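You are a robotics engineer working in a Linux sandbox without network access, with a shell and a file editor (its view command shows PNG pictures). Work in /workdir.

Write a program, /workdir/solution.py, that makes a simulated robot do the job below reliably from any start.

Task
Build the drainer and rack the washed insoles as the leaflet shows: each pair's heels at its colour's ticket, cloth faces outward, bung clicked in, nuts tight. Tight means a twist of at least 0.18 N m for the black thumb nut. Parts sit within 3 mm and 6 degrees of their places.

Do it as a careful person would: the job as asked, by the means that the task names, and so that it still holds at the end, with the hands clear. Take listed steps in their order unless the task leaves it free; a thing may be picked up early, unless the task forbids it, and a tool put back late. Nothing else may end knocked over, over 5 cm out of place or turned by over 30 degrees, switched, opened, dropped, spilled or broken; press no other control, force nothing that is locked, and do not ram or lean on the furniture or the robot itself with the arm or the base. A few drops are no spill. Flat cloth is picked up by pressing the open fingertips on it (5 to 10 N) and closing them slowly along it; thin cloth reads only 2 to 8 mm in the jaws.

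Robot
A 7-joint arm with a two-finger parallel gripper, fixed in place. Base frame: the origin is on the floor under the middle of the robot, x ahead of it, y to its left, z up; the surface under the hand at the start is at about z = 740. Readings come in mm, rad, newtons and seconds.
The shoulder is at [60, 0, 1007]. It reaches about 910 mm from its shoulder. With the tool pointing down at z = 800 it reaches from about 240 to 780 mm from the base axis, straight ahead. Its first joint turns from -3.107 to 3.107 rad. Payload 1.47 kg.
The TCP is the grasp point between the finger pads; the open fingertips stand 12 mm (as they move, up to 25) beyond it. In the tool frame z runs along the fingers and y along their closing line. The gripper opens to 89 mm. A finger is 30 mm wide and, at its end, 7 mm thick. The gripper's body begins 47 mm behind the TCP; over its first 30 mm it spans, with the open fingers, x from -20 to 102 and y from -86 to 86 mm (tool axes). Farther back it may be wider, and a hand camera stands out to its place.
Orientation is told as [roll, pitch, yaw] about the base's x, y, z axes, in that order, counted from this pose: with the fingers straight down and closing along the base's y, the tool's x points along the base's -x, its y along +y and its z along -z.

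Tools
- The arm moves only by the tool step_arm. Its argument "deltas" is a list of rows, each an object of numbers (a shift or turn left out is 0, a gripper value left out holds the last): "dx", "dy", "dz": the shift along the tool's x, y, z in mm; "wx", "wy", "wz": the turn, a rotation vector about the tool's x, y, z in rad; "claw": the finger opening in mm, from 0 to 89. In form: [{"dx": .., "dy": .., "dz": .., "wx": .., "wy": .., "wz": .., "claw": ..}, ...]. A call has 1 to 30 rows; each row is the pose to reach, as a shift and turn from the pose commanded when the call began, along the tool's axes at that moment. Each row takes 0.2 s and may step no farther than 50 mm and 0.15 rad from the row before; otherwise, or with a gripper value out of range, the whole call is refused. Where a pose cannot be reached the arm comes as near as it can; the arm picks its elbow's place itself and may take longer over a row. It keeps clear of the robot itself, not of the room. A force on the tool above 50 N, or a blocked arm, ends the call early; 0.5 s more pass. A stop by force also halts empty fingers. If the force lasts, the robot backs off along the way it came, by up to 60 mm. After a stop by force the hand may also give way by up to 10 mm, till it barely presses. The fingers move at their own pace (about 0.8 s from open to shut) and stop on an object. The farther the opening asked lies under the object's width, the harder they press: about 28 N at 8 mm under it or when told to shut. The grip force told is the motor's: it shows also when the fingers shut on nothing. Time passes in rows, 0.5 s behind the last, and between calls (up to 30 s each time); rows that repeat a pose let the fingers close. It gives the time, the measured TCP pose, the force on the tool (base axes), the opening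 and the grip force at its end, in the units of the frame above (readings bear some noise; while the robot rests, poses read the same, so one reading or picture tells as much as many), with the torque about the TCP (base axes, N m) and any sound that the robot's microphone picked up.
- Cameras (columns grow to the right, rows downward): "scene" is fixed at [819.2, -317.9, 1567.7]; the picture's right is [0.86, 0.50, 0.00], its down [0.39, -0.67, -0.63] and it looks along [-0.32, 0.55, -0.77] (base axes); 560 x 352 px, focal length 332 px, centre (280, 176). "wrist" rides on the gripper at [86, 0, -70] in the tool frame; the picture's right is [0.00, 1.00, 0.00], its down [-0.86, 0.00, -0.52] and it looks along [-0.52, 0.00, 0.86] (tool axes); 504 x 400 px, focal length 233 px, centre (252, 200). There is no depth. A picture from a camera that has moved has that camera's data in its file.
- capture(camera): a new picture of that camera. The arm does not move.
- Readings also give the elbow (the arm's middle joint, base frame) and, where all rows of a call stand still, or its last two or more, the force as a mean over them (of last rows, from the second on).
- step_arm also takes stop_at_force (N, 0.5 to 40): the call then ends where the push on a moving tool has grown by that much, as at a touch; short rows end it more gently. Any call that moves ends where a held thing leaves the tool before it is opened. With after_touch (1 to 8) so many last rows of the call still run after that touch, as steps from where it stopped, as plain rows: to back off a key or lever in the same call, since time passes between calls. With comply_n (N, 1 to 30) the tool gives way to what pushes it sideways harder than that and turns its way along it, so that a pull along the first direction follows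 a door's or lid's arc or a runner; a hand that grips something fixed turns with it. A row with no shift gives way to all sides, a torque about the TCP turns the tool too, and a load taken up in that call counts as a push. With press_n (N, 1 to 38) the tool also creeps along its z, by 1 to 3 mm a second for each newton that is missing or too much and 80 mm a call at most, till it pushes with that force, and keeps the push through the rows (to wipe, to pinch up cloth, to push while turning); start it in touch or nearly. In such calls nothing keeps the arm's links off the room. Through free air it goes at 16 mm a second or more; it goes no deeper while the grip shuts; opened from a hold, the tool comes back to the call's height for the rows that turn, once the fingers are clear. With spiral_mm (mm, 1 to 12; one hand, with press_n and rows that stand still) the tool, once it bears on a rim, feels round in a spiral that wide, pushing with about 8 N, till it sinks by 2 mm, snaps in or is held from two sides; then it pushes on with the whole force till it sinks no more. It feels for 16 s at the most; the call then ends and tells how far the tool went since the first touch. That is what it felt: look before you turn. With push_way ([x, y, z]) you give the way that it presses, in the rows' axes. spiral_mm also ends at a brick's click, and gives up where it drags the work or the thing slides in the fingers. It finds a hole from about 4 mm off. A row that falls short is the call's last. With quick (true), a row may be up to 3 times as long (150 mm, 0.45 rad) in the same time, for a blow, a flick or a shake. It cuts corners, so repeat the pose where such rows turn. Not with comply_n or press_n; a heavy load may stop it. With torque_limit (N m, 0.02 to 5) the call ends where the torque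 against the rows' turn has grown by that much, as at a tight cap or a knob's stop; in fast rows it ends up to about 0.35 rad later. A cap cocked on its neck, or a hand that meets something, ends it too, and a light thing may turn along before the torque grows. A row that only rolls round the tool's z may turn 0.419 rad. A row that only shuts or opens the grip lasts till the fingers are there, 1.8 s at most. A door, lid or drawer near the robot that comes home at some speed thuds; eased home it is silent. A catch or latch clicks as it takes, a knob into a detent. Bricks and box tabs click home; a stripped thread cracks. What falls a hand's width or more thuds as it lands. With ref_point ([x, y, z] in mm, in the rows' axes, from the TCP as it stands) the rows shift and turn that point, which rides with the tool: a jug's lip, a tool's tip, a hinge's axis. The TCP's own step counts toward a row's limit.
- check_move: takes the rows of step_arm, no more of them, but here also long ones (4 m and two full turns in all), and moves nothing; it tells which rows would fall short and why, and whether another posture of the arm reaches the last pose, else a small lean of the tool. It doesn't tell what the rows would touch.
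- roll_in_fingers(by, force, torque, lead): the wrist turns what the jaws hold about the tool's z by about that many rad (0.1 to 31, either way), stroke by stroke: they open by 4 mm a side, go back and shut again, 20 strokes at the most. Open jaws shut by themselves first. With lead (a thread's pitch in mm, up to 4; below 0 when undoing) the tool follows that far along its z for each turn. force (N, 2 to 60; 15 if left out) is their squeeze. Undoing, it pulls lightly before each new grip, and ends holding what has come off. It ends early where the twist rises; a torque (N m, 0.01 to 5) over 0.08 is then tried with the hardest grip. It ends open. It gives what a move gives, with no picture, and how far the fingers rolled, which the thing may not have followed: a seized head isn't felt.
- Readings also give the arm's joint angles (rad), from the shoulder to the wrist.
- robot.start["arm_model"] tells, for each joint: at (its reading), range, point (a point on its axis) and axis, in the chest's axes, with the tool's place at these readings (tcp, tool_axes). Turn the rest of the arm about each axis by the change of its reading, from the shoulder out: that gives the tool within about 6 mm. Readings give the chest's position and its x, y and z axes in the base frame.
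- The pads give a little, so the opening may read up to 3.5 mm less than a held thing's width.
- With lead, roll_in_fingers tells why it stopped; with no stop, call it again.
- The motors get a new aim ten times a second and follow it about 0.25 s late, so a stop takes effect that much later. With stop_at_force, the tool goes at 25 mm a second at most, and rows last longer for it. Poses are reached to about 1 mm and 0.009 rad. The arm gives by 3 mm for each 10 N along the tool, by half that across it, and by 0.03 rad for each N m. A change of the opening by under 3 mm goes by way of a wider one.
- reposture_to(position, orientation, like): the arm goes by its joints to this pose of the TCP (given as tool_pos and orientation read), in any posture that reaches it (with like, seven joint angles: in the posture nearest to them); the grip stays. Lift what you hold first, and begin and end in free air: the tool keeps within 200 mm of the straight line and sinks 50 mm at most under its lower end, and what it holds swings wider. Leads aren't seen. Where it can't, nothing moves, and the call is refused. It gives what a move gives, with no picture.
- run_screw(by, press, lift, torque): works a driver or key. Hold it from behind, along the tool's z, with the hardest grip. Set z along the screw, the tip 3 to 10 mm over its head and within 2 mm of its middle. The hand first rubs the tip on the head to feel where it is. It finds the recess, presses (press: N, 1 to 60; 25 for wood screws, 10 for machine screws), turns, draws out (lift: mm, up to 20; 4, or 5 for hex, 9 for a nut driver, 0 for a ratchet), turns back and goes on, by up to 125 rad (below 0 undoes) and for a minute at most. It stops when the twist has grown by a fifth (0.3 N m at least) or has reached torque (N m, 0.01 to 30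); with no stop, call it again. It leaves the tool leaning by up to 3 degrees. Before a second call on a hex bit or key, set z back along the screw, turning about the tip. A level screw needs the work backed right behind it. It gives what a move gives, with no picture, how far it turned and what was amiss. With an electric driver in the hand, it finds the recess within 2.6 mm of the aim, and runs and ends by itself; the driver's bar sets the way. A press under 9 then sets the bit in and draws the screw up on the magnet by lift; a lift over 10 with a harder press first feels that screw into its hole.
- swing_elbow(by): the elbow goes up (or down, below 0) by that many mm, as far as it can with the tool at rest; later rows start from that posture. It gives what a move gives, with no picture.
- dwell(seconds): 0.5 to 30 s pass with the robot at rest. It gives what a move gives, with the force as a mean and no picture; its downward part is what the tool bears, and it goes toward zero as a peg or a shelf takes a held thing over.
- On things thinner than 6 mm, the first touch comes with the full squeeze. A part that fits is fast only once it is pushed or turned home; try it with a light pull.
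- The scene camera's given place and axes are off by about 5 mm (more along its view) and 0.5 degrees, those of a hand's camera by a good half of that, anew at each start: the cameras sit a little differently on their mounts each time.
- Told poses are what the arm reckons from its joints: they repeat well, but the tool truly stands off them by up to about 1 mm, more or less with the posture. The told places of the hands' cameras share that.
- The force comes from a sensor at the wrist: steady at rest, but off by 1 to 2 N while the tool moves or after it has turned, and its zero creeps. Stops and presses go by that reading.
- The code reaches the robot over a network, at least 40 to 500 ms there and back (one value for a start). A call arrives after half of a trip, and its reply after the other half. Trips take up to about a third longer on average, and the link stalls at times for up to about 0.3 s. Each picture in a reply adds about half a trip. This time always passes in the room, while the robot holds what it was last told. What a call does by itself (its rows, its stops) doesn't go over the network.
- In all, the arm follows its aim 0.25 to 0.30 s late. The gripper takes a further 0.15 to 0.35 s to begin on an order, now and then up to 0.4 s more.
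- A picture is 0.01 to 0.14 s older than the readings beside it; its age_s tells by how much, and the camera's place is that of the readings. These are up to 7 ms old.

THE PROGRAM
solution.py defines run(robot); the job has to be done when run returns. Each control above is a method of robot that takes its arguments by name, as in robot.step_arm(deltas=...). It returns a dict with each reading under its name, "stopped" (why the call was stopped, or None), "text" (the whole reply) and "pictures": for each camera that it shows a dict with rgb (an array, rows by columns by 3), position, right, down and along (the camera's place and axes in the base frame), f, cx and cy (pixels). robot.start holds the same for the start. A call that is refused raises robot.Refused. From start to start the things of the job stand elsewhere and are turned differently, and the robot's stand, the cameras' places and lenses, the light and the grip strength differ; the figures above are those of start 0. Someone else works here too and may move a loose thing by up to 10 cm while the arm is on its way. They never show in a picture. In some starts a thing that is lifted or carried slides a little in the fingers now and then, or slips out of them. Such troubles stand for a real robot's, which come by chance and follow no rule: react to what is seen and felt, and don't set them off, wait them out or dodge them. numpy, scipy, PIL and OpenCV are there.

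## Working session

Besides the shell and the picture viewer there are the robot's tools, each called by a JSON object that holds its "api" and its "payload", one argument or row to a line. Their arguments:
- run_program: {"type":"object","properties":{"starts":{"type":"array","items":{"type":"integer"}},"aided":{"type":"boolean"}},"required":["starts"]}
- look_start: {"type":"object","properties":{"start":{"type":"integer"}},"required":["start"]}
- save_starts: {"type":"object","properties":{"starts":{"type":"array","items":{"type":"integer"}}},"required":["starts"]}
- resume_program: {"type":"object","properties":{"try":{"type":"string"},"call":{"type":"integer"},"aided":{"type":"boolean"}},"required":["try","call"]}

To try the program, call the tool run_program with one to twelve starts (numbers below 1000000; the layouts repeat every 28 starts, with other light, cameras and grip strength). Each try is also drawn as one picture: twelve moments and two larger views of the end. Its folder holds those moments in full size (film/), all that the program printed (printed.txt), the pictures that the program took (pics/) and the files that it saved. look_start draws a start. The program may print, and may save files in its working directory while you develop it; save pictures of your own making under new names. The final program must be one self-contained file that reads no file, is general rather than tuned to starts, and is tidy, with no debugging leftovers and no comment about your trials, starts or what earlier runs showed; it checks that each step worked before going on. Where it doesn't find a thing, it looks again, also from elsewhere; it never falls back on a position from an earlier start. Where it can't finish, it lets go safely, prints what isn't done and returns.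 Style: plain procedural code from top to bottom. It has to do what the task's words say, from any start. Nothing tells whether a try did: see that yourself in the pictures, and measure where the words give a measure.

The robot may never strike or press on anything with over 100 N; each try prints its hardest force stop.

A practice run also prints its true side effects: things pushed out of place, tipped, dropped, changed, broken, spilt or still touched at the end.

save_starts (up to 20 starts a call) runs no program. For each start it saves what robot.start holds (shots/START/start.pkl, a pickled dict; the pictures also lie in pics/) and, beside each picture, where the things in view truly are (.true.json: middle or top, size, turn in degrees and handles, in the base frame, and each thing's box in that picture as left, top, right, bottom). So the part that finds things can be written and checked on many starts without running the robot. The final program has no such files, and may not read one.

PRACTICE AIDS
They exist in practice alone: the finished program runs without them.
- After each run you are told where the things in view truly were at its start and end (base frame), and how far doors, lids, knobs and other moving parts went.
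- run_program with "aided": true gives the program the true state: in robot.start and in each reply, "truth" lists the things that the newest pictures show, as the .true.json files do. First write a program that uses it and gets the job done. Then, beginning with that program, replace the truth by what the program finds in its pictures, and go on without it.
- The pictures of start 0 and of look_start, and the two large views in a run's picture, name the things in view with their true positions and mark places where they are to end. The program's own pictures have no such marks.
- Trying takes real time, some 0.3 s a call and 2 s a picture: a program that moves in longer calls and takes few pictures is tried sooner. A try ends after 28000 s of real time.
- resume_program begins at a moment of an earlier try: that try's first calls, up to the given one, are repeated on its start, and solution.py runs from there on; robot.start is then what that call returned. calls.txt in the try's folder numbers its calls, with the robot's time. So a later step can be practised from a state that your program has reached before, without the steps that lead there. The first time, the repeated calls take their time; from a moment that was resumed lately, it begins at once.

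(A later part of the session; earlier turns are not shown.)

{"api": "run_program", "payload": {
  "starts": [3,9,18,20,21,22,25,26,27,28,29,30],
  "aided": true
}}

```text
start 3: the program ran to its end; ended at 1605 s after 909 calls; force stops 0; side effects: none; picture: runs/021_start3/film.png
truly, at the start (base frame, mm): drainer pan middle [410.0, 291.0, 824.0], turned -44.0 degrees; slotted comb middle [617.0, 181.0, 764.0], turned 48.0 degrees; slotted comb middle [646.0, 151.0, 764.0], turned 45.0 degrees; washed grey insole middle [289.0, 561.0, 792.0], turned -35.0 degrees; washed grey insole middle [220.0, 609.0, 792.0], turned -35.0 degrees; grey ticket middle [533.0, 11.0, 764.0], turned -45.0 degrees; washed blue insole middle [334.0, 528.0, 791.0], turned -35.0 degrees; washed blue insole middle [174.0, 641.0, 791.0], turned -35.0 degrees; blue ticket middle [470.0, 73.0, 764.0], turned -45.0 degrees; washed orange insole middle [243.0, 593.0, 789.0], turned -35.0 degrees; washed orange insole middle [312.0, 545.0, 789.0], turned -35.0 degrees; orange ticket middle [564.0, -20.0, 764.0], turned -45.0 degrees; washed purple insole middle [197.0, 625.0, 788.0], turned -35.0 degrees; washed purple insole middle [266.0, 577.0, 788.0], turned -35.0 degrees; purple ticket middle [501.0, 42.0, 764.0], turned -45.0 degrees; carrying handle middle [770.0, 275.0, 746.0], turned -43.0 degrees
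truly, at the end (base frame, mm): drainer pan middle [409.0, 290.0, 824.0], turned -44.0 degrees; slotted comb middle [367.0, 246.0, 772.0], turned -44.0 degrees; slotted comb middle [450.0, 334.0, 772.0], turned -44.0 degrees; washed grey insole middle [348.0, 369.0, 806.0], turned -44.0 degrees; washed grey insole middle [368.0, 349.0, 806.0], turned -44.0 degrees; grey ticket middle [256.0, 253.0, 770.0], turned 136.0 degrees; washed blue insole middle [389.0, 330.0, 805.0], turned -44.0 degrees; washed blue insole middle [409.0, 311.0, 805.0], turned -44.0 degrees; blue ticket middle [298.0, 214.0, 770.0], turned -44.0 degrees; washed orange insole middle [430.0, 292.0, 803.0], turned -44.0 degrees; washed orange insole middle [450.0, 272.0, 803.0], turned -44.0 degrees; orange ticket middle [338.0, 175.0, 770.0], turned -44.0 degrees; washed purple insole middle [470.0, 253.0, 802.0], turned -44.0 degrees; washed purple insole middle [490.0, 233.0, 802.0], turned -44.0 degrees; purple ticket middle [378.0, 137.0, 770.0], turned -44.0 degrees; carrying handle middle [408.0, 289.0, 889.0], turned 136.0 degrees
The blue insole does not sit right yet.
The drainer is built and the insoles are racked.

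start 9: the program ran to its end; ended at 2037 s after 1021 calls; force stops 0; side effects: none; picture: runs/021_start9/film.png
truly, at the start (base frame, mm): drainer pan middle [399.0, 325.0, 824.0], turned -42.0 degrees; slotted comb middle [581.0, 217.0, 764.0], turned 47.0 degrees; slotted comb middle [596.0, 173.0, 764.0], turned 45.0 degrees; washed grey insole middle [208.0, 587.0, 792.0], turned -16.0 degrees; washed grey insole middle [127.0, 611.0, 792.0], turned -16.0 degrees; grey ticket middle [527.0, 7.0, 764.0], turned -43.0 degrees; washed blue insole middle [262.0, 571.0, 791.0], turned -16.0 degrees; washed blue insole middle [74.0, 627.0, 791.0], turned -16.0 degrees; blue ticket middle [463.0, 67.0, 764.0], turned -43.0 degrees; washed orange insole middle [154.0, 603.0, 789.0], turned -16.0 degrees; washed orange insole middle [235.0, 579.0, 789.0], turned -16.0 degrees; orange ticket middle [559.0, -23.0, 764.0], turned -43.0 degrees; washed purple insole middle [101.0, 619.0, 788.0], turned -16.0 degrees; washed purple insole middle [181.0, 595.0, 788.0], turned -16.0 degrees; purple ticket middle [495.0, 37.0, 764.0], turned -43.0 degrees; carrying handle middle [676.0, 196.0, 746.0], turned 46.0 degrees
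truly, at the end (base frame, mm): drainer pan middle [400.0, 326.0, 824.0], turned -42.0 degrees; slotted comb middle [359.0, 281.0, 772.0], turned -42.0 degrees; slotted comb middle [439.0, 371.0, 772.0], turned -42.0 degrees; washed grey insole middle [336.0, 403.0, 806.0], turned -42.0 degrees; washed grey insole middle [357.0, 383.0, 806.0], turned -41.0 degrees; grey ticket middle [249.0, 284.0, 770.0], turned 138.0 degrees; washed blue insole middle [378.0, 365.0, 805.0], turned -42.0 degrees; washed blue insole middle [399.0, 347.0, 805.0], turned -42.0 degrees; blue ticket middle [291.0, 247.0, 770.0], turned -42.0 degrees; washed orange insole middle [420.0, 328.0, 803.0], turned -42.0 degrees; washed orange insole middle [441.0, 310.0, 803.0], turned -42.0 degrees; orange ticket middle [332.0, 210.0, 770.0], turned -42.0 degrees; washed purple insole middle [462.0, 291.0, 802.0], turned -42.0 degrees; washed purple insole middle [483.0, 272.0, 802.0], turned -42.0 degrees; purple ticket middle [374.0, 172.0, 770.0], turned -42.0 degrees; carrying handle middle [399.0, 325.0, 889.0], turned -42.0 degrees
The grey insole does not sit right yet.
Trouble with the black nut: it slipped out of the fingers.
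Trouble with tightening a nut: it turns without getting tight.
Trouble with tightening a nut: it turns without getting tight.
Trouble with tightening a nut: it turns without getting tight.
Not done: black nut, black nut.

start 18: the program ran to its end; ended at 758 s after 409 calls; force stops 4, the hardest at 50 N; side effects: none; picture: runs/021_start18/film.png
truly, at the start (base frame, mm): drainer pan middle [468.0, 312.0, 824.0], turned -136.0 degrees; slotted comb middle [614.0, 182.0, 764.0], turned 44.0 degrees; slotted comb middle [669.0, 172.0, 764.0], turned 45.0 degrees; washed grey insole middle [216.0, 510.0, 792.0], turned -35.0 degrees; washed grey insole middle [147.0, 558.0, 792.0], turned -35.0 degrees; grey ticket middle [549.0, -10.0, 764.0], turned -44.0 degrees; washed blue insole middle [262.0, 478.0, 791.0], turned -35.0 degrees; washed blue insole middle [100.0, 590.0, 791.0], turned -35.0 degrees; blue ticket middle [487.0, 52.0, 764.0], turned -44.0 degrees; washed orange insole middle [170.0, 542.0, 789.0], turned -35.0 degrees; washed orange insole middle [239.0, 494.0, 789.0], turned -35.0 degrees; orange ticket middle [581.0, -41.0, 764.0], turned -44.0 degrees; washed purple insole middle [124.0, 574.0, 788.0], turned -35.0 degrees; washed purple insole middle [193.0, 526.0, 788.0], turned -35.0 degrees; purple ticket middle [518.0, 21.0, 764.0], turned -44.0 degrees; carrying handle middle [695.0, 133.0, 746.0], turned 43.0 degrees
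truly, at the end (base frame, mm): drainer pan middle [468.0, 311.0, 824.0], turned -136.0 degrees; slotted comb middle [626.0, 231.0, 747.0], turned 44.0 degrees; slotted comb middle [509.0, 269.0, 772.0], turned 44.0 degrees; washed grey insole middle [216.0, 511.0, 792.0], turned -35.0 degrees; washed grey insole middle [147.0, 559.0, 792.0], turned -35.0 degrees; grey ticket middle [549.0, -10.0, 764.0], turned -44.0 degrees; washed blue insole middle [262.0, 479.0, 791.0], turned -35.0 degrees; washed blue insole middle [100.0, 590.0, 791.0], turned -35.0 degrees; blue ticket middle [487.0, 52.0, 764.0], turned -44.0 degrees; washed orange insole middle [170.0, 543.0, 789.0], turned -35.0 degrees; washed orange insole middle [239.0, 495.0, 789.0], turned -35.0 degrees; orange ticket middle [581.0, -41.0, 764.0], turned -44.0 degrees; washed purple insole middle [124.0, 574.0, 788.0], turned -35.0 degrees; washed purple insole middle [193.0, 527.0, 788.0], turned -35.0 degrees; purple ticket middle [518.0, 21.0, 764.0], turned -44.0 degrees; carrying handle middle [695.0, 133.0, 746.0], turned 43.0 degrees
Trouble with the red bung: the fingers did not get hold of it.
Trouble with the red bung: a move fell short.
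Trouble with the white comb: it slipped out of the fingers.
Trouble with the white comb: it slipped out of the fingers.
Trouble with the white comb: the fingers did not get hold of it.
Trouble with the white comb: the fingers did not get hold of it.
Trouble with the white comb: the fingers did not get hold of it.
Trouble with the white comb: the fingers did not get hold of it.
Trouble with the white comb: the fingers did not get hold of it.
Trouble with the white comb: the fingers did not get hold of it.
Trouble with the white comb: the fingers met something.
Trouble with the white comb: the fingers did not get hold of it.
Not done: white comb, grey ticket, blue ticket, orange ticket, purple ticket, grey insole, grey insole, blue insole, blue insole, orange insole, orange insole, purple insole, purple insole, black post, black post, teal handle, black nut, black nut.

start 20: the program ran to its end; ended at 1730 s after 824 calls; force stops 0; side effects: none; picture: runs/021_start20/film.png
truly, at the start (base frame, mm): drainer pan middle [331.0, 394.0, 824.0], turned -44.0 degrees; slotted comb middle [511.0, 258.0, 764.0], turned -131.0 degrees; slotted comb middle [490.0, 519.0, 764.0], turned 126.0 degrees; washed grey insole middle [174.0, 656.0, 792.0], turned -28.0 degrees; washed grey insole middle [100.0, 696.0, 792.0], turned -28.0 degrees; grey ticket middle [461.0, 74.0, 764.0], turned -38.0 degrees; washed blue insole middle [223.0, 629.0, 791.0], turned -28.0 degrees; washed blue insole middle [51.0, 723.0, 791.0], turned -28.0 degrees; blue ticket middle [392.0, 128.0, 764.0], turned -38.0 degrees; washed orange insole middle [124.0, 683.0, 789.0], turned -28.0 degrees; washed orange insole middle [198.0, 642.0, 789.0], turned -28.0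 degrees; orange ticket middle [496.0, 47.0, 764.0], turned -38.0 degrees; washed purple insole middle [75.0, 709.0, 788.0], turned -28.0 degrees; washed purple insole middle [149.0, 669.0, 788.0], turned -28.0 degrees; purple ticket middle [427.0, 101.0, 764.0], turned -38.0 degrees; carrying handle middle [570.0, 247.0, 746.0], turned 44.0 degrees
truly, at the end (base frame, mm): drainer pan middle [331.0, 394.0, 824.0], turned -44.0 degrees; slotted comb middle [372.0, 437.0, 772.0], turned -44.0 degrees; slotted comb middle [288.0, 349.0, 772.0], turned 136.0 degrees; washed grey insole middle [271.0, 474.0, 806.0], turned -43.0 degrees; washed grey insole middle [291.0, 454.0, 806.0], turned -43.0 degrees; grey ticket middle [179.0, 357.0, 770.0], turned 137.0 degrees; washed blue insole middle [311.0, 434.0, 805.0], turned -43.0 degrees; washed blue insole middle [332.0, 415.0, 805.0], turned -43.0 degrees; blue ticket middle [219.0, 317.0, 770.0], turned 136.0 degrees; washed orange insole middle [351.0, 395.0, 803.0], turned -44.0 degrees; washed orange insole middle [372.0, 376.0, 803.0], turned -43.0 degrees; orange ticket middle [259.0, 279.0, 770.0], turned 136.0 degrees; washed purple insole middle [392.0, 355.0, 802.0], turned -44.0 degrees; washed purple insole middle [150.0, 669.0, 788.0], turned -28.0 degrees; purple ticket middle [301.0, 240.0, 770.0], turned -44.0 degrees; carrying handle middle [570.0, 247.0, 746.0], turned 44.0 degrees
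Trouble with the purple insole: the pan is not where it was.
Trouble with the purple insole: the pan is not where it was.
Trouble with the purple insole: the pan is not where it was.
Trouble with the purple insole: the pan is not where it was.
Trouble with the purple insole: the pan is not where it was.
Trouble with the purple insole: the pan is not where it was.
Trouble with the purple insole: the pan is not where it was.
Trouble with the purple insole: the pan is not where it was.
Trouble with the purple insole: the pan is not where it was.
Trouble with the purple insole: the pan is not where it was.
Not done: purple insole, black post, black post, teal handle, black nut, black nut.

start 21: the program ran to its end; ended at 1488 s after 805 calls; force stops 0; side effects: none; picture: runs/021_start21/film.png
truly, at the start (base frame, mm): drainer pan middle [472.0, -57.0, 824.0], turned -175.0 degrees; slotted comb middle [509.0, -252.0, 764.0], turned 0.0 degrees; slotted comb middle [600.0, -290.0, 764.0], turned 178.0 degrees; washed grey insole middle [501.0, 266.0, 792.0], turned -89.0 degrees; washed grey insole middle [499.0, 350.0, 792.0], turned -89.0 degrees; grey ticket middle [335.0, -368.0, 764.0], turned -76.0 degrees; washed blue insole middle [502.0, 210.0, 791.0], turned -89.0 degrees; washed blue insole middle [497.0, 406.0, 791.0], turned -89.0 degrees; blue ticket middle [315.0, -282.0, 764.0], turned -76.0 degrees; washed orange insole middle [499.0, 322.0, 789.0], turned -89.0 degrees; washed orange insole middle [501.0, 238.0, 789.0], turned -89.0 degrees; orange ticket middle [346.0, -411.0, 764.0], turned -76.0 degrees; washed purple insole middle [498.0, 378.0, 788.0], turned -89.0 degrees; washed purple insole middle [500.0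, 294.0, 788.0], turned -89.0 degrees; purple ticket middle [325.0, -325.0, 764.0], turned -76.0 degrees; carrying handle middle [636.0, -373.0, 746.0], turned -2.0 degrees
truly, at the end (base frame, mm): drainer pan middle [472.0, -57.0, 824.0], turned -175.0 degrees; slotted comb middle [477.0, -116.0, 772.0], turned 4.0 degrees; slotted comb middle [467.0, 4.0, 772.0], turned -175.0 degrees; washed grey insole middle [571.0, -64.0, 806.0], turned -175.0 degrees; washed grey insole middle [544.0, -66.0, 806.0], turned -176.0 degrees; grey ticket middle [546.0, 81.0, 770.0], turned 5.0 degrees; washed blue insole middle [515.0, -69.0, 805.0], turned -176.0 degrees; washed blue insole middle [487.0, -71.0, 805.0], turned -175.0 degrees; blue ticket middle [489.0, 77.0, 770.0], turned 4.0 degrees; washed orange insole middle [460.0, -73.0, 803.0], turned -176.0 degrees; washed orange insole middle [432.0, -76.0, 803.0], turned -176.0 degrees; orange ticket middle [434.0, 72.0, 770.0], turned 4.0 degrees; washed purple insole middle [404.0, -77.0, 802.0], turned -176.0 degrees; washed purple insole middle [376.0, -79.0, 802.0], turned -176.0 degrees; purple ticket middle [379.0, 68.0, 770.0], turned 5.0 degrees; carrying handle middle [473.0, -56.0, 889.0], turned 4.0 degrees
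The grey insole does not sit right yet.
Trouble with tightening a nut: it is not where it was.
Trouble with tightening a nut: it is not where it was.
Trouble with tightening a nut: it is not where it was.
Not done: black nut.

start 22: the program ran to its end; ended at 1526 s after 889 calls; force stops 0; side effects: none; picture: runs/021_start22/film.png
truly, at the start (base frame, mm): drainer pan middle [441.0, 105.0, 824.0], turned -88.0 degrees; slotted comb middle [446.0, -83.0, 764.0], turned -2.0 degrees; slotted comb middle [513.0, -150.0, 764.0], turned 0.0 degrees; washed grey insole middle [478.0, 398.0, 792.0], turned -82.0 degrees; washed grey insole middle [467.0, 481.0, 792.0], turned -82.0 degrees; grey ticket middle [348.0, -249.0, 764.0], turned -90.0 degrees; washed blue insole middle [486.0, 342.0, 791.0], turned -82.0 degrees; washed blue insole middle [460.0, 537.0, 791.0], turned -82.0 degrees; blue ticket middle [347.0, -161.0, 764.0], turned -90.0 degrees; washed orange insole middle [471.0, 453.0, 789.0], turned -82.0 degrees; washed orange insole middle [482.0, 370.0, 789.0], turned -82.0 degrees; orange ticket middle [348.0, -293.0, 764.0], turned -90.0 degrees; washed purple insole middle [464.0, 509.0, 788.0], turned -82.0 degrees; washed purple insole middle [475.0, 426.0, 788.0], turned -82.0 degrees; purple ticket middle [347.0, -205.0, 764.0], turned -90.0 degrees; carrying handle middle [567.0, -196.0, 746.0], turned 2.0 degrees
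truly, at the end (base frame, mm): drainer pan middle [440.0, 105.0, 824.0], turned -88.0 degrees; slotted comb middle [499.0, 108.0, 772.0], turned 92.0 degrees; slotted comb middle [378.0, 103.0, 772.0], turned 92.0 degrees; washed grey insole middle [451.0, 203.0, 806.0], turned -88.0 degrees; washed grey insole middle [453.0, 176.0, 806.0], turned -88.0 degrees; grey ticket middle [305.0, 184.0, 770.0], turned 92.0 degrees; washed blue insole middle [453.0, 148.0, 805.0], turned -87.0 degrees; washed blue insole middle [454.0, 120.0, 805.0], turned -88.0 degrees; blue ticket middle [307.0, 128.0, 770.0], turned 92.0 degrees; washed orange insole middle [455.0, 93.0, 803.0], turned -87.0 degrees; washed orange insole middle [456.0, 64.0, 803.0], turned -87.0 degrees; orange ticket middle [309.0, 73.0, 770.0], turned 92.0 degrees; washed purple insole middle [457.0, 36.0, 802.0], turned -88.0 degrees; washed purple insole middle [458.0, 8.0, 802.0], turned -88.0 degrees; purple ticket middle [311.0, 17.0, 770.0], turned 92.0 degrees; carrying handle middle [438.0, 106.0, 889.0], turned 92.0 degrees
The drainer is built and the insoles are racked.

start 25: the program ran to its end; ended at 2034 s after 973 calls; force stops 0; side effects: none; picture: runs/021_start25/film.png
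truly, at the start (base frame, mm): drainer pan middle [359.0, 438.0, 824.0], turned -42.0 degrees; slotted comb middle [497.0, 289.0, 764.0], turned 41.0 degrees; slotted comb middle [409.0, 86.0, 764.0], turned 137.0 degrees; washed grey insole middle [162.0, 652.0, 792.0], turned -42.0 degrees; washed grey insole middle [99.0, 708.0, 792.0], turned -42.0 degrees; grey ticket middle [451.0, 108.0, 764.0], turned -45.0 degrees; washed blue insole middle [204.0, 615.0, 791.0], turned -42.0 degrees; washed blue insole middle [58.0, 745.0, 791.0], turned -42.0 degrees; blue ticket middle [389.0, 171.0, 764.0], turned -45.0 degrees; washed orange insole middle [120.0, 689.0, 789.0], turned -42.0 degrees; washed orange insole middle [183.0, 633.0, 789.0], turned -42.0 degrees; orange ticket middle [482.0, 77.0, 764.0], turned -45.0 degrees; washed purple insole middle [79.0, 727.0, 788.0], turned -42.0 degrees; washed purple insole middle [141.0, 671.0, 788.0], turned -42.0 degrees; purple ticket middle [420.0, 140.0, 764.0], turned -45.0 degrees; carrying handle middle [589.0, 278.0, 746.0], turned 52.0 degrees
truly, at the end (base frame, mm): drainer pan middle [358.0, 438.0, 824.0], turned -42.0 degrees; slotted comb middle [398.0, 482.0, 772.0], turned 138.0 degrees; slotted comb middle [317.0, 392.0, 772.0], turned -42.0 degrees; washed grey insole middle [295.0, 515.0, 806.0], turned -42.0 degrees; washed grey insole middle [316.0, 496.0, 806.0], turned -42.0 degrees; grey ticket middle [207.0, 397.0, 770.0], turned 138.0 degrees; washed blue insole middle [337.0, 477.0, 805.0], turned -42.0 degrees; washed blue insole middle [358.0, 459.0, 805.0], turned -42.0 degrees; blue ticket middle [249.0, 358.0, 770.0], turned 138.0 degrees; washed orange insole middle [378.0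, 439.0, 803.0], turned -42.0 degrees; washed orange insole middle [400.0, 421.0, 803.0], turned -42.0 degrees; orange ticket middle [290.0, 322.0, 770.0], turned -42.0 degrees; washed purple insole middle [420.0, 401.0, 802.0], turned -42.0 degrees; washed purple insole middle [441.0, 382.0, 802.0], turned -42.0 degrees; purple ticket middle [332.0, 283.0, 770.0], turned -42.0 degrees; carrying handle middle [357.0, 437.0, 889.0], turned 138.0 degrees
Trouble with the orange ticket: it slipped out of the fingers.
The blue insole does not sit right yet.
The blue insole does not sit right yet.
The drainer is built and the insoles are racked.

start 26: the program ran to its end; ended at 1797 s after 1316 calls; force stops 0; side effects: none; picture: runs/021_start26/film.png
truly, at the start (base frame, mm): drainer pan middle [532.0, 94.0, 824.0], turned -179.0 degrees; slotted comb middle [588.0, -84.0, 764.0], turned -1.0 degrees; slotted comb middle [557.0, -122.0, 764.0], turned -2.0 degrees; washed grey insole middle [600.0, 371.0, 792.0], turned -87.0 degrees; washed grey insole middle [596.0, 455.0, 792.0], turned -87.0 degrees; grey ticket middle [366.0, -179.0, 764.0], turned -82.0 degrees; washed blue insole middle [603.0, 315.0, 791.0], turned -87.0 degrees; washed blue insole middle [593.0, 511.0, 791.0], turned -87.0 degrees; blue ticket middle [354.0, -92.0, 764.0], turned -82.0 degrees; washed orange insole middle [597.0, 427.0, 789.0], turned -87.0 degrees; washed orange insole middle [602.0, 343.0, 789.0], turned -87.0 degrees; orange ticket middle [372.0, -223.0, 764.0], turned -82.0 degrees; washed purple insole middle [594.0, 483.0, 788.0], turned -87.0 degrees; washed purple insole middle [599.0, 399.0, 788.0], turned -87.0 degrees; purple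 ticket middle [360.0, -136.0, 764.0], turned -82.0 degrees; carrying handle middle [586.0, -201.0, 746.0], turned 0.0 degrees
truly, at the end (base frame, mm): drainer pan middle [533.0, 94.0, 824.0], turned -179.0 degrees; slotted comb middle [534.0, 34.0, 772.0], turned 1.0 degrees; slotted comb middle [532.0, 155.0, 772.0], turned 1.0 degrees; washed grey insole middle [631.0, 82.0, 806.0], turned -179.0 degrees; washed grey insole middle [602.0, 80.0, 806.0], turned -179.0 degrees; grey ticket middle [616.0, 227.0, 770.0], turned 1.0 degrees; washed blue insole middle [575.0, 79.0, 805.0], turned -179.0 degrees; washed blue insole middle [547.0, 81.0, 805.0], turned -179.0 degrees; blue ticket middle [558.0, 227.0, 770.0], turned -179.0 degrees; washed orange insole middle [519.0, 79.0, 803.0], turned -179.0 degrees; washed orange insole middle [491.0, 78.0, 803.0], turned -179.0 degrees; orange ticket middle [503.0, 226.0, 770.0], turned 1.0 degrees; washed purple insole middle [463.0, 79.0, 802.0], turned -179.0 degrees; washed purple insole middle [436.0, 77.0, 802.0], turned -179.0 degrees; purple ticket middle [447.0, 225.0, 770.0], turned 1.0 degrees; carrying handle middle [594.0, -169.0, 746.0], turned 12.0 degrees
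Trouble with the white comb: it did not go home.
The blue insole does not sit right yet.
The purple insole does not sit right yet.
Trouble with the teal handle: it did not go home.
Trouble with the teal handle: it did not go home.
Trouble with the teal handle: it did not go home.
Trouble with the teal handle: it did not go home.
Trouble with the teal handle: it did not go home.
Trouble with the teal handle: it did not go home.
Trouble with the teal handle: it did not go home.
Trouble with the teal handle: it did not go home.
Trouble with the teal handle: it did not go home.
Trouble with the teal handle: it did not go home.
Not done: teal handle, black nut, black nut.

start 27: the program ran to its end; ended at 1865 s after 1067 calls; force stops 0; side effects: none; picture: runs/021_start27/film.png
truly, at the start (base frame, mm): drainer pan middle [425.0, 297.0, 824.0], turned -47.0 degrees; slotted comb middle [571.0, 182.0, 764.0], turned 44.0 degrees; slotted comb middle [662.0, 166.0, 764.0], turned 46.0 degrees; washed grey insole middle [220.0, 495.0, 792.0], turned -47.0 degrees; washed grey insole middle [162.0, 557.0, 792.0], turned -47.0 degrees; grey ticket middle [570.0, -26.0, 764.0], turned -51.0 degrees; washed blue insole middle [258.0, 454.0, 791.0], turned -47.0 degrees; washed blue insole middle [124.0, 598.0, 791.0], turned -47.0 degrees; blue ticket middle [515.0, 42.0, 764.0], turned -51.0 degrees; washed orange insole middle [182.0, 536.0, 789.0], turned -47.0 degrees; washed orange insole middle [239.0, 475.0, 789.0], turned -47.0 degrees; orange ticket middle [597.0, -61.0, 764.0], turned -51.0 degrees; washed purple insole middle [143.0, 577.0, 788.0], turned -47.0 degrees; washed purple insole middle [201.0, 516.0, 788.0], turned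 -47.0 degrees; purple ticket middle [542.0, 8.0, 764.0], turned -51.0 degrees; carrying handle middle [716.0, 158.0, 746.0], turned 45.0 degrees
truly, at the end (base frame, mm): drainer pan middle [425.0, 297.0, 824.0], turned -47.0 degrees; slotted comb middle [381.0, 255.0, 772.0], turned 133.0 degrees; slotted comb middle [468.0, 338.0, 772.0], turned -47.0 degrees; washed grey insole middle [368.0, 378.0, 806.0], turned -47.0 degrees; washed grey insole middle [388.0, 358.0, 806.0], turned -47.0 degrees; grey ticket middle [271.0, 267.0, 770.0], turned 133.0 degrees; washed blue insole middle [407.0, 338.0, 805.0], turned -47.0 degrees; washed blue insole middle [426.0, 317.0, 805.0], turned -47.0 degrees; blue ticket middle [309.0, 226.0, 770.0], turned -47.0 degrees; washed orange insole middle [188.0, 543.0, 789.0], turned -47.0 degrees; washed orange insole middle [239.0, 475.0, 789.0], turned -47.0 degrees; orange ticket middle [348.0, 186.0, 770.0], turned -46.0 degrees; washed purple insole middle [143.0, 577.0, 788.0], turned -47.0 degrees; washed purple insole middle [201.0, 516.0, 788.0], turned -47.0 degrees; purple ticket middle [386.0, 145.0, 770.0], turned -47.0 degrees; carrying handle middle [716.0, 158.0, 746.0], turned 45.0 degrees
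Trouble with the red bung: it is not where it was.
Trouble with the orange insole: it slipped out of the fingers.
Trouble with the orange insole: no insole was found.
Trouble with the orange insole: no insole was found.
Trouble with the orange insole: no insole was found.
Trouble with the orange insole: no insole was found.
Trouble with the orange insole: no insole was found.
Trouble with the orange insole: no insole was found.
Trouble with the orange insole: no insole was found.
Trouble with the orange insole: no insole was found.
Trouble with the orange insole: no insole was found.
Not done: orange insole, orange insole, purple insole, purple insole, black post, black post, teal handle, black nut, black nut.

start 28: the program ran to its end; ended at 1739 s after 873 calls; force stops 0; side effects: none; picture: runs/021_start28/film.png
truly, at the start (base frame, mm): drainer pan middle [506.0, 375.0, 824.0], turned 44.0 degrees; slotted comb middle [704.0, 305.0, 764.0], turned -127.0 degrees; slotted comb middle [698.0, 207.0, 764.0], turned 45.0 degrees; washed grey insole middle [217.0, 515.0, 792.0], turned -31.0 degrees; washed grey insole middle [145.0, 558.0, 792.0], turned -31.0 degrees; grey ticket middle [525.0, -5.0, 764.0], turned -46.0 degrees; washed blue insole middle [265.0, 486.0, 791.0], turned -31.0 degrees; washed blue insole middle [97.0, 587.0, 791.0], turned -31.0 degrees; blue ticket middle [463.0, 58.0, 764.0], turned -46.0 degrees; washed orange insole middle [169.0, 544.0, 789.0], turned -31.0 degrees; washed orange insole middle [241.0, 500.0, 789.0], turned -31.0 degrees; orange ticket middle [556.0, -36.0, 764.0], turned -46.0 degrees; washed purple insole middle [121.0, 573.0, 788.0], turned -31.0 degrees; washed purple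 insole middle [193.0, 529.0, 788.0], turned -31.0 degrees; purple ticket middle [494.0, 27.0, 764.0], turned -46.0 degrees; carrying handle middle [692.0, 131.0, 746.0], turned 46.0 degrees
truly, at the end (base frame, mm): drainer pan middle [506.0, 375.0, 824.0], turned 44.0 degrees; slotted comb middle [549.0, 331.0, 772.0], turned -136.0 degrees; slotted comb middle [465.0, 418.0, 772.0], turned 44.0 degrees; washed grey insole middle [425.0, 317.0, 806.0], turned 44.0 degrees; washed grey insole middle [445.0, 337.0, 806.0], turned 45.0 degrees; grey ticket middle [538.0, 221.0, 770.0], turned 44.0 degrees; washed blue insole middle [465.0, 356.0, 805.0], turned 45.0 degrees; washed blue insole middle [486.0, 375.0, 805.0], turned 44.0 degrees; blue ticket middle [577.0, 261.0, 770.0], turned 45.0 degrees; washed orange insole middle [505.0, 395.0, 803.0], turned 44.0 degrees; washed orange insole middle [526.0, 415.0, 803.0], turned 44.0 degrees; orange ticket middle [618.0, 299.0, 770.0], turned 44.0 degrees; washed purple insole middle [546.0, 434.0, 802.0], turned 44.0 degrees; washed purple insole middle [566.0, 454.0, 802.0], turned 44.0 degrees; purple ticket middle [658.0, 338.0, 770.0], turned 44.0 degrees; carrying handle middle [507.0, 374.0, 889.0], turned 44.0 degrees
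The blue insole does not sit right yet.
The drainer is built and the insoles are racked.

start 29: the program ran to its end; ended at 1857 s after 973 calls; force stops 0; side effects: none; picture: runs/021_start29/film.png
truly, at the start (base frame, mm): drainer pan middle [483.0, -4.0, 824.0], turned -90.0 degrees; slotted comb middle [512.0, -204.0, 764.0], turned 4.0 degrees; slotted comb middle [509.0, -270.0, 764.0], turned 14.0 degrees; washed grey insole middle [524.0, 273.0, 792.0], turned -86.0 degrees; washed grey insole middle [518.0, 357.0, 792.0], turned -86.0 degrees; grey ticket middle [316.0, -311.0, 764.0], turned -90.0 degrees; washed blue insole middle [527.0, 217.0, 791.0], turned -86.0 degrees; washed blue insole middle [515.0, 413.0, 791.0], turned -86.0 degrees; blue ticket middle [316.0, -223.0, 764.0], turned -90.0 degrees; washed orange insole middle [520.0, 329.0, 789.0], turned -86.0 degrees; washed orange insole middle [525.0, 245.0, 789.0], turned -86.0 degrees; orange ticket middle [317.0, -355.0, 764.0], turned -90.0 degrees; washed purple insole middle [516.0, 385.0, 788.0], turned -86.0 degrees; washed purple insole middle [522.0, 301.0, 788.0], turned -86.0 degrees; purple ticket middle [316.0, -267.0, 764.0], turned -90.0 degrees; carrying handle middle [676.0, -412.0, 746.0], turned -93.0 degrees
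truly, at the end (base frame, mm): drainer pan middle [483.0, -4.0, 824.0], turned -90.0 degrees; slotted comb middle [422.0, -5.0, 772.0], turned -90.0 degrees; slotted comb middle [542.0, -4.0, 772.0], turned -90.0 degrees; washed grey insole middle [497.0, 94.0, 806.0], turned -90.0 degrees; washed grey insole middle [497.0, 65.0, 806.0], turned -90.0 degrees; grey ticket middle [350.0, 79.0, 770.0], turned 90.0 degrees; washed blue insole middle [498.0, 37.0, 805.0], turned -90.0 degrees; washed blue insole middle [499.0, 10.0, 805.0], turned -90.0 degrees; blue ticket middle [351.0, 22.0, 770.0], turned 90.0 degrees; washed orange insole middle [498.0, -18.0, 803.0], turned -89.0 degrees; washed orange insole middle [497.0, -46.0, 803.0], turned -90.0 degrees; orange ticket middle [352.0, -33.0, 770.0], turned -90.0 degrees; washed purple insole middle [498.0, -74.0, 802.0], turned -90.0 degrees; washed purple insole middle [498.0, -102.0, 802.0], turned -90.0 degrees; purple ticket middle [352.0, -89.0, 770.0], turned -90.0 degrees; carrying handle middle [481.0, -5.0, 889.0], turned 90.0 degrees
Trouble with the white comb: it slipped out of the fingers.
The purple insole does not sit right yet.
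Trouble with the black nut: it slipped out of the fingers.
The drainer is built and the insoles are racked.

start 30: the program ran to its end; ended at 1598 s after 862 calls; force stops 0; side effects: none; picture: runs/021_start30/film.png
truly, at the start (base frame, mm): drainer pan middle [264.0, 413.0, 824.0], turned -45.0 degrees; slotted comb middle [434.0, 303.0, 764.0], turned 51.0 degrees; slotted comb middle [496.0, 242.0, 764.0], turned 58.0 degrees; washed grey insole middle [76.0, 661.0, 792.0], turned -29.0 degrees; washed grey insole middle [3.0, 702.0, 792.0], turned -29.0 degrees; grey ticket middle [409.0, 92.0, 764.0], turned -47.0 degrees; washed blue insole middle [125.0, 633.0, 791.0], turned -29.0 degrees; washed blue insole middle [-46.0, 729.0, 791.0], turned -29.0 degrees; blue ticket middle [349.0, 156.0, 764.0], turned -47.0 degrees; washed orange insole middle [27.0, 688.0, 789.0], turned -29.0 degrees; washed orange insole middle [101.0, 647.0, 789.0], turned -29.0 degrees; orange ticket middle [439.0, 60.0, 764.0], turned -47.0 degrees; washed purple insole middle [-21.0, 715.0, 788.0], turned -29.0 degrees; washed purple insole middle [52.0, 674.0, 788.0], turned -29.0 degrees; purple ticket middle [379.0, 124.0, 764.0], turned -47.0 degrees; carrying handle middle [609.0, 436.0, 746.0], turned -41.0 degrees
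truly, at the end (base frame, mm): drainer pan middle [264.0, 413.0, 824.0], turned -45.0 degrees; slotted comb middle [221.0, 371.0, 772.0], turned 135.0 degrees; slotted comb middle [306.0, 455.0, 772.0], turned 135.0 degrees; washed grey insole middle [204.0, 493.0, 806.0], turned -45.0 degrees; washed grey insole middle [225.0, 473.0, 806.0], turned -45.0 degrees; grey ticket middle [111.0, 380.0, 770.0], turned 135.0 degrees; washed blue insole middle [245.0, 453.0, 805.0], turned -45.0 degrees; washed blue insole middle [265.0, 434.0, 805.0], turned -45.0 degrees; blue ticket middle [150.0, 340.0, 770.0], turned 135.0 degrees; washed orange insole middle [284.0, 413.0, 803.0], turned -45.0 degrees; washed orange insole middle [304.0, 394.0, 803.0], turned -45.0 degrees; orange ticket middle [190.0, 300.0, 770.0], turned 135.0 degrees; washed purple insole middle [323.0, 374.0, 802.0], turned -45.0 degrees; washed purple insole middle [343.0, 353.0, 802.0], turned -45.0 degrees; purple ticket middle [229.0, 261.0, 770.0], turned 135.0 degrees; carrying handle middle [264.0, 412.0, 889.0], turned 134.0 degrees
The drainer is built and the insoles are racked.
```

```bash
cd /workdir; ./L 021_start9 'nut' 2500; echo; ./L 021_start18 'STEP' 4000; echo; ./L 021_start20 'purple insole' 900; echo; ./L 021_start21 'nut' 1500; echo; ./L 021_start26 'STEP teal' 2000
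```

```text
; found pan 0.65 399.9 323.7 740.0 -41.56 1.00; calibrated (1.40 0.60) 399.0 324.4 739.9 -41.51 [86.48 -0.03 -68.25]; found leaflet 0.26 549.4 588.8 739.9 44.21 1.00; found tub 0.38 165.6 600.4 739.9 73.71 1.00; found stand 0.56 727.4 130.7 739.9 25.74 1.00; found strip 0.33 511.6 22.3 739.9 136.71 1.00; found handle 0.31 676.5 196.2 739.9 46.37 1.00; found bung 0.57 717.4 -22.2 739.9 172.40 1.00; found block 0.39 642.8 -0.7 739.9 135.57 1.00; found comb 0.70 596.3 173.1 739.9 45.39 1.00; found comb 0.59 581.5 216.8 739.9 47.16 1.00; found nut 0.63 612.7 54.1 739.9 133.07 1.00; found nut 0.60 781.1 71.6 739.9 133.07 1.00; insole blue 0.71 1.16 261.9 571.5 747.9 73.53; insole orange 0.81 -0.80 235.1 579.5 747.9 73.55; insole grey 0.76 0.40 208.4 587.4 747.9 73.52; insole purple 0.75 -1.00 181.8 595.7 747.9 73.55; insole orange 0.84 1.03 153.6 603.9 747.9 73.64; insole grey 0.74 -0.87 127.3 611.4 747.9 73.53; insole purple 0.78 0.84 100.9 619.5 747.9 73.55; insole blue 0.70 -1.41 73.8 626.9 747.9 73.54; tickets ((orange 558.8 -23.1 743.9 136.62) (grey 526.8 7.1 743.9 136.62) (purple 494.9 37.3 743.9 -43.38) (blue 462.9 67.5 743.9 -43.38)) [0.29 13.82 0.29 5.21 0.77 4.33 1.29 3.31]
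 640 107 1042 STEP black nut 612.7 54.1 739.9 133.07; plan -0.01 ([0. 0. 27.58] 0.00 0); seen 0.75 [0.66 0.4 -0.]; carry 36 [190 158 199 141 184] [47 70 70 95 140 160 195 220]; > stopped in row 13: the held thing left the tool; the commanded pose is now the measured one |; TROUBLE it slipped out of the fingers; weak nut 0.00; weak nut 0.00; found nut 0.58 646.2 113.8 739.9 133.07 1.00; plan -0.08 ([0. 0. 27.58] 0.00 0); seen 0.82 [-0.27 -0.07 -0.]; carry 32 [161 145 204 132 213] [47 70 70 70 135 160 220 227]; pan 0.62; felt -5.00 0.40 0; home -5.00; placed 0.60 [-0.27 0.57]; stroke 0.00 1.30; seen 0.35 [4.6 0.2 -0.]; TROUBLE it turns without getting tight; stroke 0.00 1.30; seen 0.52 [-2.11 -0.24 -0.]; TROUBLE it turns without getting tight; stroke 0.00 1.30; seen 0.50 [0.21 0.69 0.]; TROUBLE it turns without getting tight

  75  20  132 STEP red bung 746.1 1.5 740.1 172.40; close 1.00 ((1.00 0.79 0.78) (-1.00 0.79 0.46) (0.64 0.65 0.50)); plan -0.09 ([0. 0. 36.] 0.00 0); seen 0.66 [0.42 0.12 -0.]; TROUBLE the fingers did not get hold of it; MOVED bung 0.01 (0.61 0.63) 745.7 1.2 740.1 172.40 760.4 -92.0 762.1 172.40; close -0.26 ((-0.26 0.59 0.65) (-0.26 0.59 0.65) (1.00 0.68 0.50)); plan inf None; plan inf None; plan 1.87 ([0 22.64 13.62] 1.53 0.00); FETCH 229.6 319.7 744.6 -101.88 0.64 [-0.66 0.14 -0.74]; seen 0.58 [-0.31 0.09 0.32]; carry 39 [115] [50 74 75 76 122 122 122 122 122 129 153 147 55]; refused 3 [-0.89 0.54 1.78 2.17 0.15 1.39 -1.98] [0.7 -0.05 0. 2.13 0.56 1.57 -2.38]; split 60.06; refused 2 [-0.89 0.54 1.78 2.17 0.15 1.39 -1.98] [0.73 0.02 0. 1.96 0.49 1.83 -2.18]; split 73.28; set down -0.11; close 0.64 ((0.64 0.71 0.61) (0.64 0.71 0.60) (0.64 0.71 0.51)); plan 2.29 ([0. 17.28 37.16] 0.98 0); seen 0.78 [-0.11 -0.06 0.08]; TROUBLE a move fell short; close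 0.64 ((0.64 0.68 0.59) (0.64 0.68 0.59) (0.64 0.68 0.50)); plan 2.32 ([0. 17.28 37.16] 0.98 0); seen 0.78 [0.11 -0.2 0.24]; carry 13 [88 102] [61 93 93 82 78]; pan 0.78; felt 6.61 0.40 0; home 6.61; > stopped in row 5: SANK | went: [1.9, -0.9, -7.3] / heard: snap; placed 0.74 [0.18 0.47]
 210  42  391 STEP white comb 668.8 172.6 740.1 45.01; plan -0.07 ([0. 0. 47.5] 0.00 0); seen 0.77 [-0.07 -0.46 -0.]; carry 11 [113 120 117] [67 122 102 102]; pan 0.78; felt -0.00 0.40 0; home -0.00; placed 0.66 [0.34 0.02]
 236  46  438 STEP white comb 613.6 182.7 740.1 44.50; plan -0.08 ([0. 0. 47.5] 0.00 0); seen 0.76 [-0.05 -0.49 -0.]; carry 21 [161 161 170] [67 92 137 242 132]; > stopped in row 8: the held thing left the tool; the commanded pose is now the measured one |; TROUBLE it slipped out of the fingers; MOVED comb 0.04 (0.85 0.40) 600.1 289.6 819.5 44.38 613.3 203.6 740.1 44.40; weak comb 0.40; plan -0.08 ([0. 0. 47.5] 0.00 0); seen 0.78 [0.26 -0.45 -0.]; carry 22 [167 167 176] [67 92 142 242 106]; > stopped in row 8: the held thing left the tool; the commanded pose is now the measured one |; TROUBLE it slipped out of the fingers; MOVED comb 0.05 (0.99 0.78) 603.6 293.3 821.3 44.90 609.8 247.6 747.1 44.15; plan inf None; plan inf None; plan 0.45 ([-6.28 22.44 24.] 0.00 0.00); FETCH 553.2 87.5 859.1 -141.31 0.00 [-0.53 0.66 -0.53]; seen 0.78 [-0.12 0 -0.42]; TROUBLE the fingers did not get hold of it; plan inf None; plan inf None; plan 0.45 ([-6.28 22.44 24.] 0.00 0.00); FETCH 553.2 87.5 859.1 -141.31 0.00 [-0.53 0.66 -0.53]; seen 0.77 [0.5 0 -0.57]; > stopped in row 1: the force on the tool passed its limit at 50 N (the readings are from after the stop); the commanded pose is now the measured one | stops so far: 1, the hardest at 50 N; > None | stops so far: 1, the hardest at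 50 N; TROUBLE the fingers did not get hold of it; > None | stops so far: 1, the hardest at 50 N; > None | stops so far: 1, the hardest at 50 N; > None | stops so far: 1, the hardest at 50 N; > None | stops so far: 1, the hardest at 50 N; plan inf None; plan inf None; plan 0.45 ([-6.28 22.44 24.] 0.00 0.00); FETCH 553.2 87.5 859.1 -141.31 0.00 [-0.53 0.66 -0.53]; > None | stops so far: 1, the hardest at 50 N; > None | stops so far: 1, the hardest at 50 N; > None | stops so far: 1, the hardest at 50 N; > None | stops so far: 1, the hardest at 50 N; seen 0.75 [0.31 0 -0.02]; > None | stops so far: 1, the hardest at 50 N; > None | stops so far: 1, the hardest at 50 N; > None | stops so far: 1, the hardest at 50 N; > None | stops so far: 1, the hardest at 50 N; > None | stops so far: 1, the hardest at 50 N; > None | stops so far: 1, the hardest at 50 N; > None | stops so far: 1, the hardest at 50 N; > None | stops so far: 1, the hardest at 50 N; TROUBLE the fingers did not get hold of it; > None | stops so far: 1, the hardest at 50 N; > None | stops so far: 1, the hardest at 50 N; > None | stops so far: 1, the hardest at 50 N; > None | stops so far: 1, the hardest at 50 N; plan inf None; plan inf None; plan 0.45 ([-6.28 22.44 24.] 0.00 0.00); FETCH 553.2 87.5 859.1 -141.31 0.00 [-0.53 0.66 -0.53]; > None | stops so far: 1, the hardest at 50 N; > None | stops so far: 1, the hardest at 50 N; > None | stops so far: 1, the hardest at 50 N; > None | stops so far: 1, the hardest at 50 N; seen 0.77 [-0.01 0 0.19]; > None | stops so far: 1, the hardest at 50 N; > None | stops so far: 1, the hardest at 50 N; > None | stops so far: 1, the hardest at 50 N; > None | stops so far: 1, the hardest at 50 N; > None | stops so far: 1, the hardest at 50 N; > None | stops so far: 1, the hardest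 at 50 N; > stopped in row 1: the force on the tool passed its limit at 50 N (the readings are from after the stop); the commanded pose is now the measured one | stops so far: 2, the hardest at 50 N; > None | stops so far: 2, the hardest at 50 N; TROUBLE the fingers did not get hold of it; > None | stops so far: 2, the hardest at 50 N; > None | stops so far: 2, the hardest at 50 N; > None | stops so far: 2, the hardest at 50 N; > None | stops so far: 2, the hardest at 50 N; plan inf None; plan inf None; plan 0.45 ([-6.28 22.44 24.] 0.00 0.00); FETCH 553.2 87.5 859.1 -141.31 0.00 [-0.53 0.66 -0.53]; > None | stops so far: 2, the hardest at 50 N; > None | stops so far: 2, the hardest at 50 N; > None | stops so far: 2, the hardest at 50 N; > None | stops so far: 2, the hardest at 50 N; seen 0.77 [-0.17 0 0.13]; > None | stops so far: 2, the hardest at 50 N; > None | stops so far: 2, the hardest at 50 

 542  91 1037 STEP purple insole 75.4 709.4 748.0 61.55; plan 0.66 ([22.95 0. 77.52] 0.28 0); seen 0.68 [0 0.04 0.]; carry 26 [212 202 218 227] [175 187 192 192 212 212 212 207]; pan 0.69; felt 0.20 0.40 0; home 0.20; placed 0.72 [-0.02 -0.51]
 573  96 1098 STEP purple insole 149.8 669.3 748.0 61.65; plan 1.49 ([-52.05 0. 58.61] 0.28 0); seen 0.54 [0 0.32 0.]; carry 30 [195 176 203 173 211] [156 124 124 194 194 189 183]; pan 0.22; carry 10 [179] [144 181 277]; TROUBLE the pan is not where it was; carry 24 [190 191 202 170 205] [277 195 199 132 124 126]; set down -0.10; weak pan 0.43; plan 1.49 ([-52.05 0. 58.61] 0.28 0); seen 0.56 [0 -0.38 0.]; carry 22 [195 173 204 176 211] [156 124 134 195 194 189 183]; pan 0.22; carry 10 [179] [144 181 277]; TROUBLE the pan is not where it was; carry 25 [192 187 202 171 205] [277 195 199 132 124 126]; set down 0.25; plan 1.49 ([-52.05 0. 58.61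] 0.28 0); seen 0.55 [0 0. 0.]; carry 30 [195 184 204 174 211] [156 124 125 195 195 189 184]; pan 0.21; carry 10 [180] [144 181 277]; TROUBLE the pan is not where it was; carry 24 [190 192 202 170 205] [277 196 200 132 124 126]; set down 0.16; weak pan

; found pan 0.52 467.7 -55.7 740.0 -175.32 1.00; calibrated (1.65 0.57) 472.1 -56.0 740.0 -175.49 [90.81 -0.59 -74.45]; found leaflet 0.31 792.2 85.5 740.0 -11.43 1.00; found tub 0.37 498.4 311.3 740.0 1.38 1.00; found stand 0.52 630.6 -437.0 740.0 4.97 1.00; found strip 0.35 330.1 -346.4 740.0 103.61 1.00; found handle 0.34 635.7 -373.2 740.0 177.62 1.00; found bung 0.55 483.3 -578.2 740.0 172.40 1.00; found block 0.38 402.9 -454.7 740.0 90.83 1.00; found comb 0.58 508.4 -251.5 740.0 -0.23 1.00; found comb 0.55 598.8 -289.0 740.0 177.75 1.00; found nut 0.65 456.3 -431.2 740.0 133.07 1.00; found nut 0.63 467.0 -502.9 740.0 133.07 1.00; insole blue 0.71 1.28 501.6 210.5 748.0 1.31; insole orange 0.79 -0.77 500.8 238.5 748.0 1.37; insole grey 0.78 0.44 500.3 266.3 748.0 1.34; insole purple 0.72 -1.01 500.2 294.6 748.0 1.38; insole orange 0.79 1.11 499.3 323.0 748.0 1.36; insole grey 0.74 -0.89 498.4 351.0 748.0 1.31; insole purple 0.78 0.78 497.9 378.6 748.0 1.35; insole blue 0.69 -1.85 496.9 406.7 748.0 1.32; tickets ((orange 345.8 -410.1 744.0 103.58) (grey 335.5 -367.3 744.0 -76.42) (purple 325.1 -324.6 744.0 103.58) (blue 314.8 -281.8 744.0 103.58)) [0.3 13.82 0.29 5.26 0.61 4.4 1. 3.5]
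 579  99 1037 STEP black post 660.5 -434.4 750.0 4.97; weak nut 0.00; plan 0.73 ([-1.65 1.65 132.65] 0.28 0); seen 0.76 [2.1 -0.58 -0.]; carry 26 [253 255 265] [222 213 213 233 263 268 268 328]; pan 0.77; felt 0.90 0.40 0; home 0.90; placed 0.62 [-1.62 0.47]
 606 103 1097 STEP teal handle 635.7 -373.2 740.0 177.62; weak pan 0.41; weak stand 0.44; weak nut 0.00; plan 0.80 ([1.08 0 28.99] 0.14 0); seen 0.59 [-0.28 0. 1.04]; carry 24 [147 144 163 150 176] [48 72 72 157 167 227]; pan 0.78; home 0.21; placed 0.58 [1.83 0.64]
 656 107 1167 STEP black nut 456.3 -431.2 740.0 133.07; plan -0.04 ([0. 0. 27.58] 0.00 0); seen 0.82 [-0.45 -0.09 -0.]; carry 23 [132 114 143 133 156] [47 70 70 70 70 200 225]; pan 0.64; felt 0.70 0.40 0; home 0.70; placed 0.59 [-0.51 0.09]; stroke 0.00 1.30; seen 0.58 [0.93 -0.19 0.]; > stopped in row 10: the torque grew by the amount asked; the commanded pose is now the measured one |; twists 37.54 [0.11 0.13 0.17 0.2 0.2 0.25 0.27 0.31]
 760 112 1417 STEP black nut 467.0 -502.9 740.0 133.07; plan -0.09 ([0. 0. 27.58] 0.00 0); seen 0.79 [-1.1 0.01 -0.]; carry 29 [129 128 144 140] [47 70 70 70 140 160 220 226]; pan 0.73; felt 1.60 0.40 0; home 1.60; placed 0.38 [0.22 0.24]; stroke 0.00 1.30; seen 0.25 [0. 0 0.]; TROUBLE it is not where it was; stroke 0.00 1.30; seen 0.26 [0. 0 0.]; TROUBLE it is not where it was; stroke 0.00 1.30; seen 0.30 [0. 0 0.]; TROUBLE it is not where it was

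 765 110 1136 STEP teal handle 585.8 -201.4 740.0 0.35; plan -0.08 ([0. 0. 27.14] 0.00 0); seen 0.72 [-0.01 0.92 -0.45]; carry 18 [152 156 157 160 166] [47 75 155 165 220 226]; pan 0.74; home 7.11; TROUBLE it did not go home; carry 17 [164 166 171] [208 220 165 150 70]; set down -0.00; weak block 0.00; plan -0.07 ([0. 0. 27.14] 0.00 0); seen 0.69 [0.12 -0.82 -0.54]; carry 17 [164 165 171] [47 130 160 210 220]; pan 0.72; miss 0 25 0.89; miss 0 24.50 1.47; home 6.91; TROUBLE it did not go home; carry 17 [164 167 170] [208 220 165 150 70]; set down 0.10; weak block 0.00; plan -0.07 ([0. 0. 27.14] 0.00 0); seen 0.70 [-0.19 -0.15 -0.5]; carry 17 [165 167 172] [47 130 165 210 225]; pan 0.73; home 7.01; TROUBLE it did not go home; carry 17 [165 168 172] [208 225 165 150 70]; set down 0.00; weak block 0.00; plan -0.07 ([0. 0. 27.14] 0.00 0); seen 0.73 [0.47 -0.05 -0.54]; carry 17 [164 166 171] [47 130 160 210 220]; pan 0.73; home 6.91; TROUBLE it did not go home; carry 17 [164 165 170] [208 220 165 150 70]; set down -0.10; weak block 0.00; plan -0.07 ([0. 0. 27.14] 0.00 0); seen 0.71 [0.56 -0.94 -0.69]; carry 17 [165 166 171] [47 130 165 210 225]; pan 0.75; home 7.00; TROUBLE it did not go home; carry 17 [165 166 171] [208 220 165 150 70]; set down 2.30; weak block 0.00; plan -0.07 ([0. 0. 27.14] 0.00 0); seen 0.69 [0.02 -1.24 -0.54]; carry 17 [164 166 171] [47 130 160 210 220]; pan 0.76; home 7.60; TROUBLE it did not go home; carry 17 [165 167 172] [208 220 165 150 70]; set down -0.20; weak block 0.00; plan -0.07 ([0. 0. 27.14] 0.00 0); seen 0.70 [0.16 -0.55 -0.58]; carry 17 [164 166 171] [46 130 160 210 220]; pan 0.75; miss 0 23 0.87; miss 0 23.50 1.12; home 6.60; TROUBLE it did not go home; carry 17 [164 166 171] [208 220 165 150 70]; set down -0.20; weak block 0.00; plan -0.07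 ([0. 0. 27.14] 0.00 0); seen 0.69 [0.02 -0.09 -0.67]; carry 17 [164 166 171] [47 130 160 210 220]; pan 0.75; home 6.90; TROUBLE it did not go home; carry 17 [164 166 170] [208 220 165 150 70]; set
```

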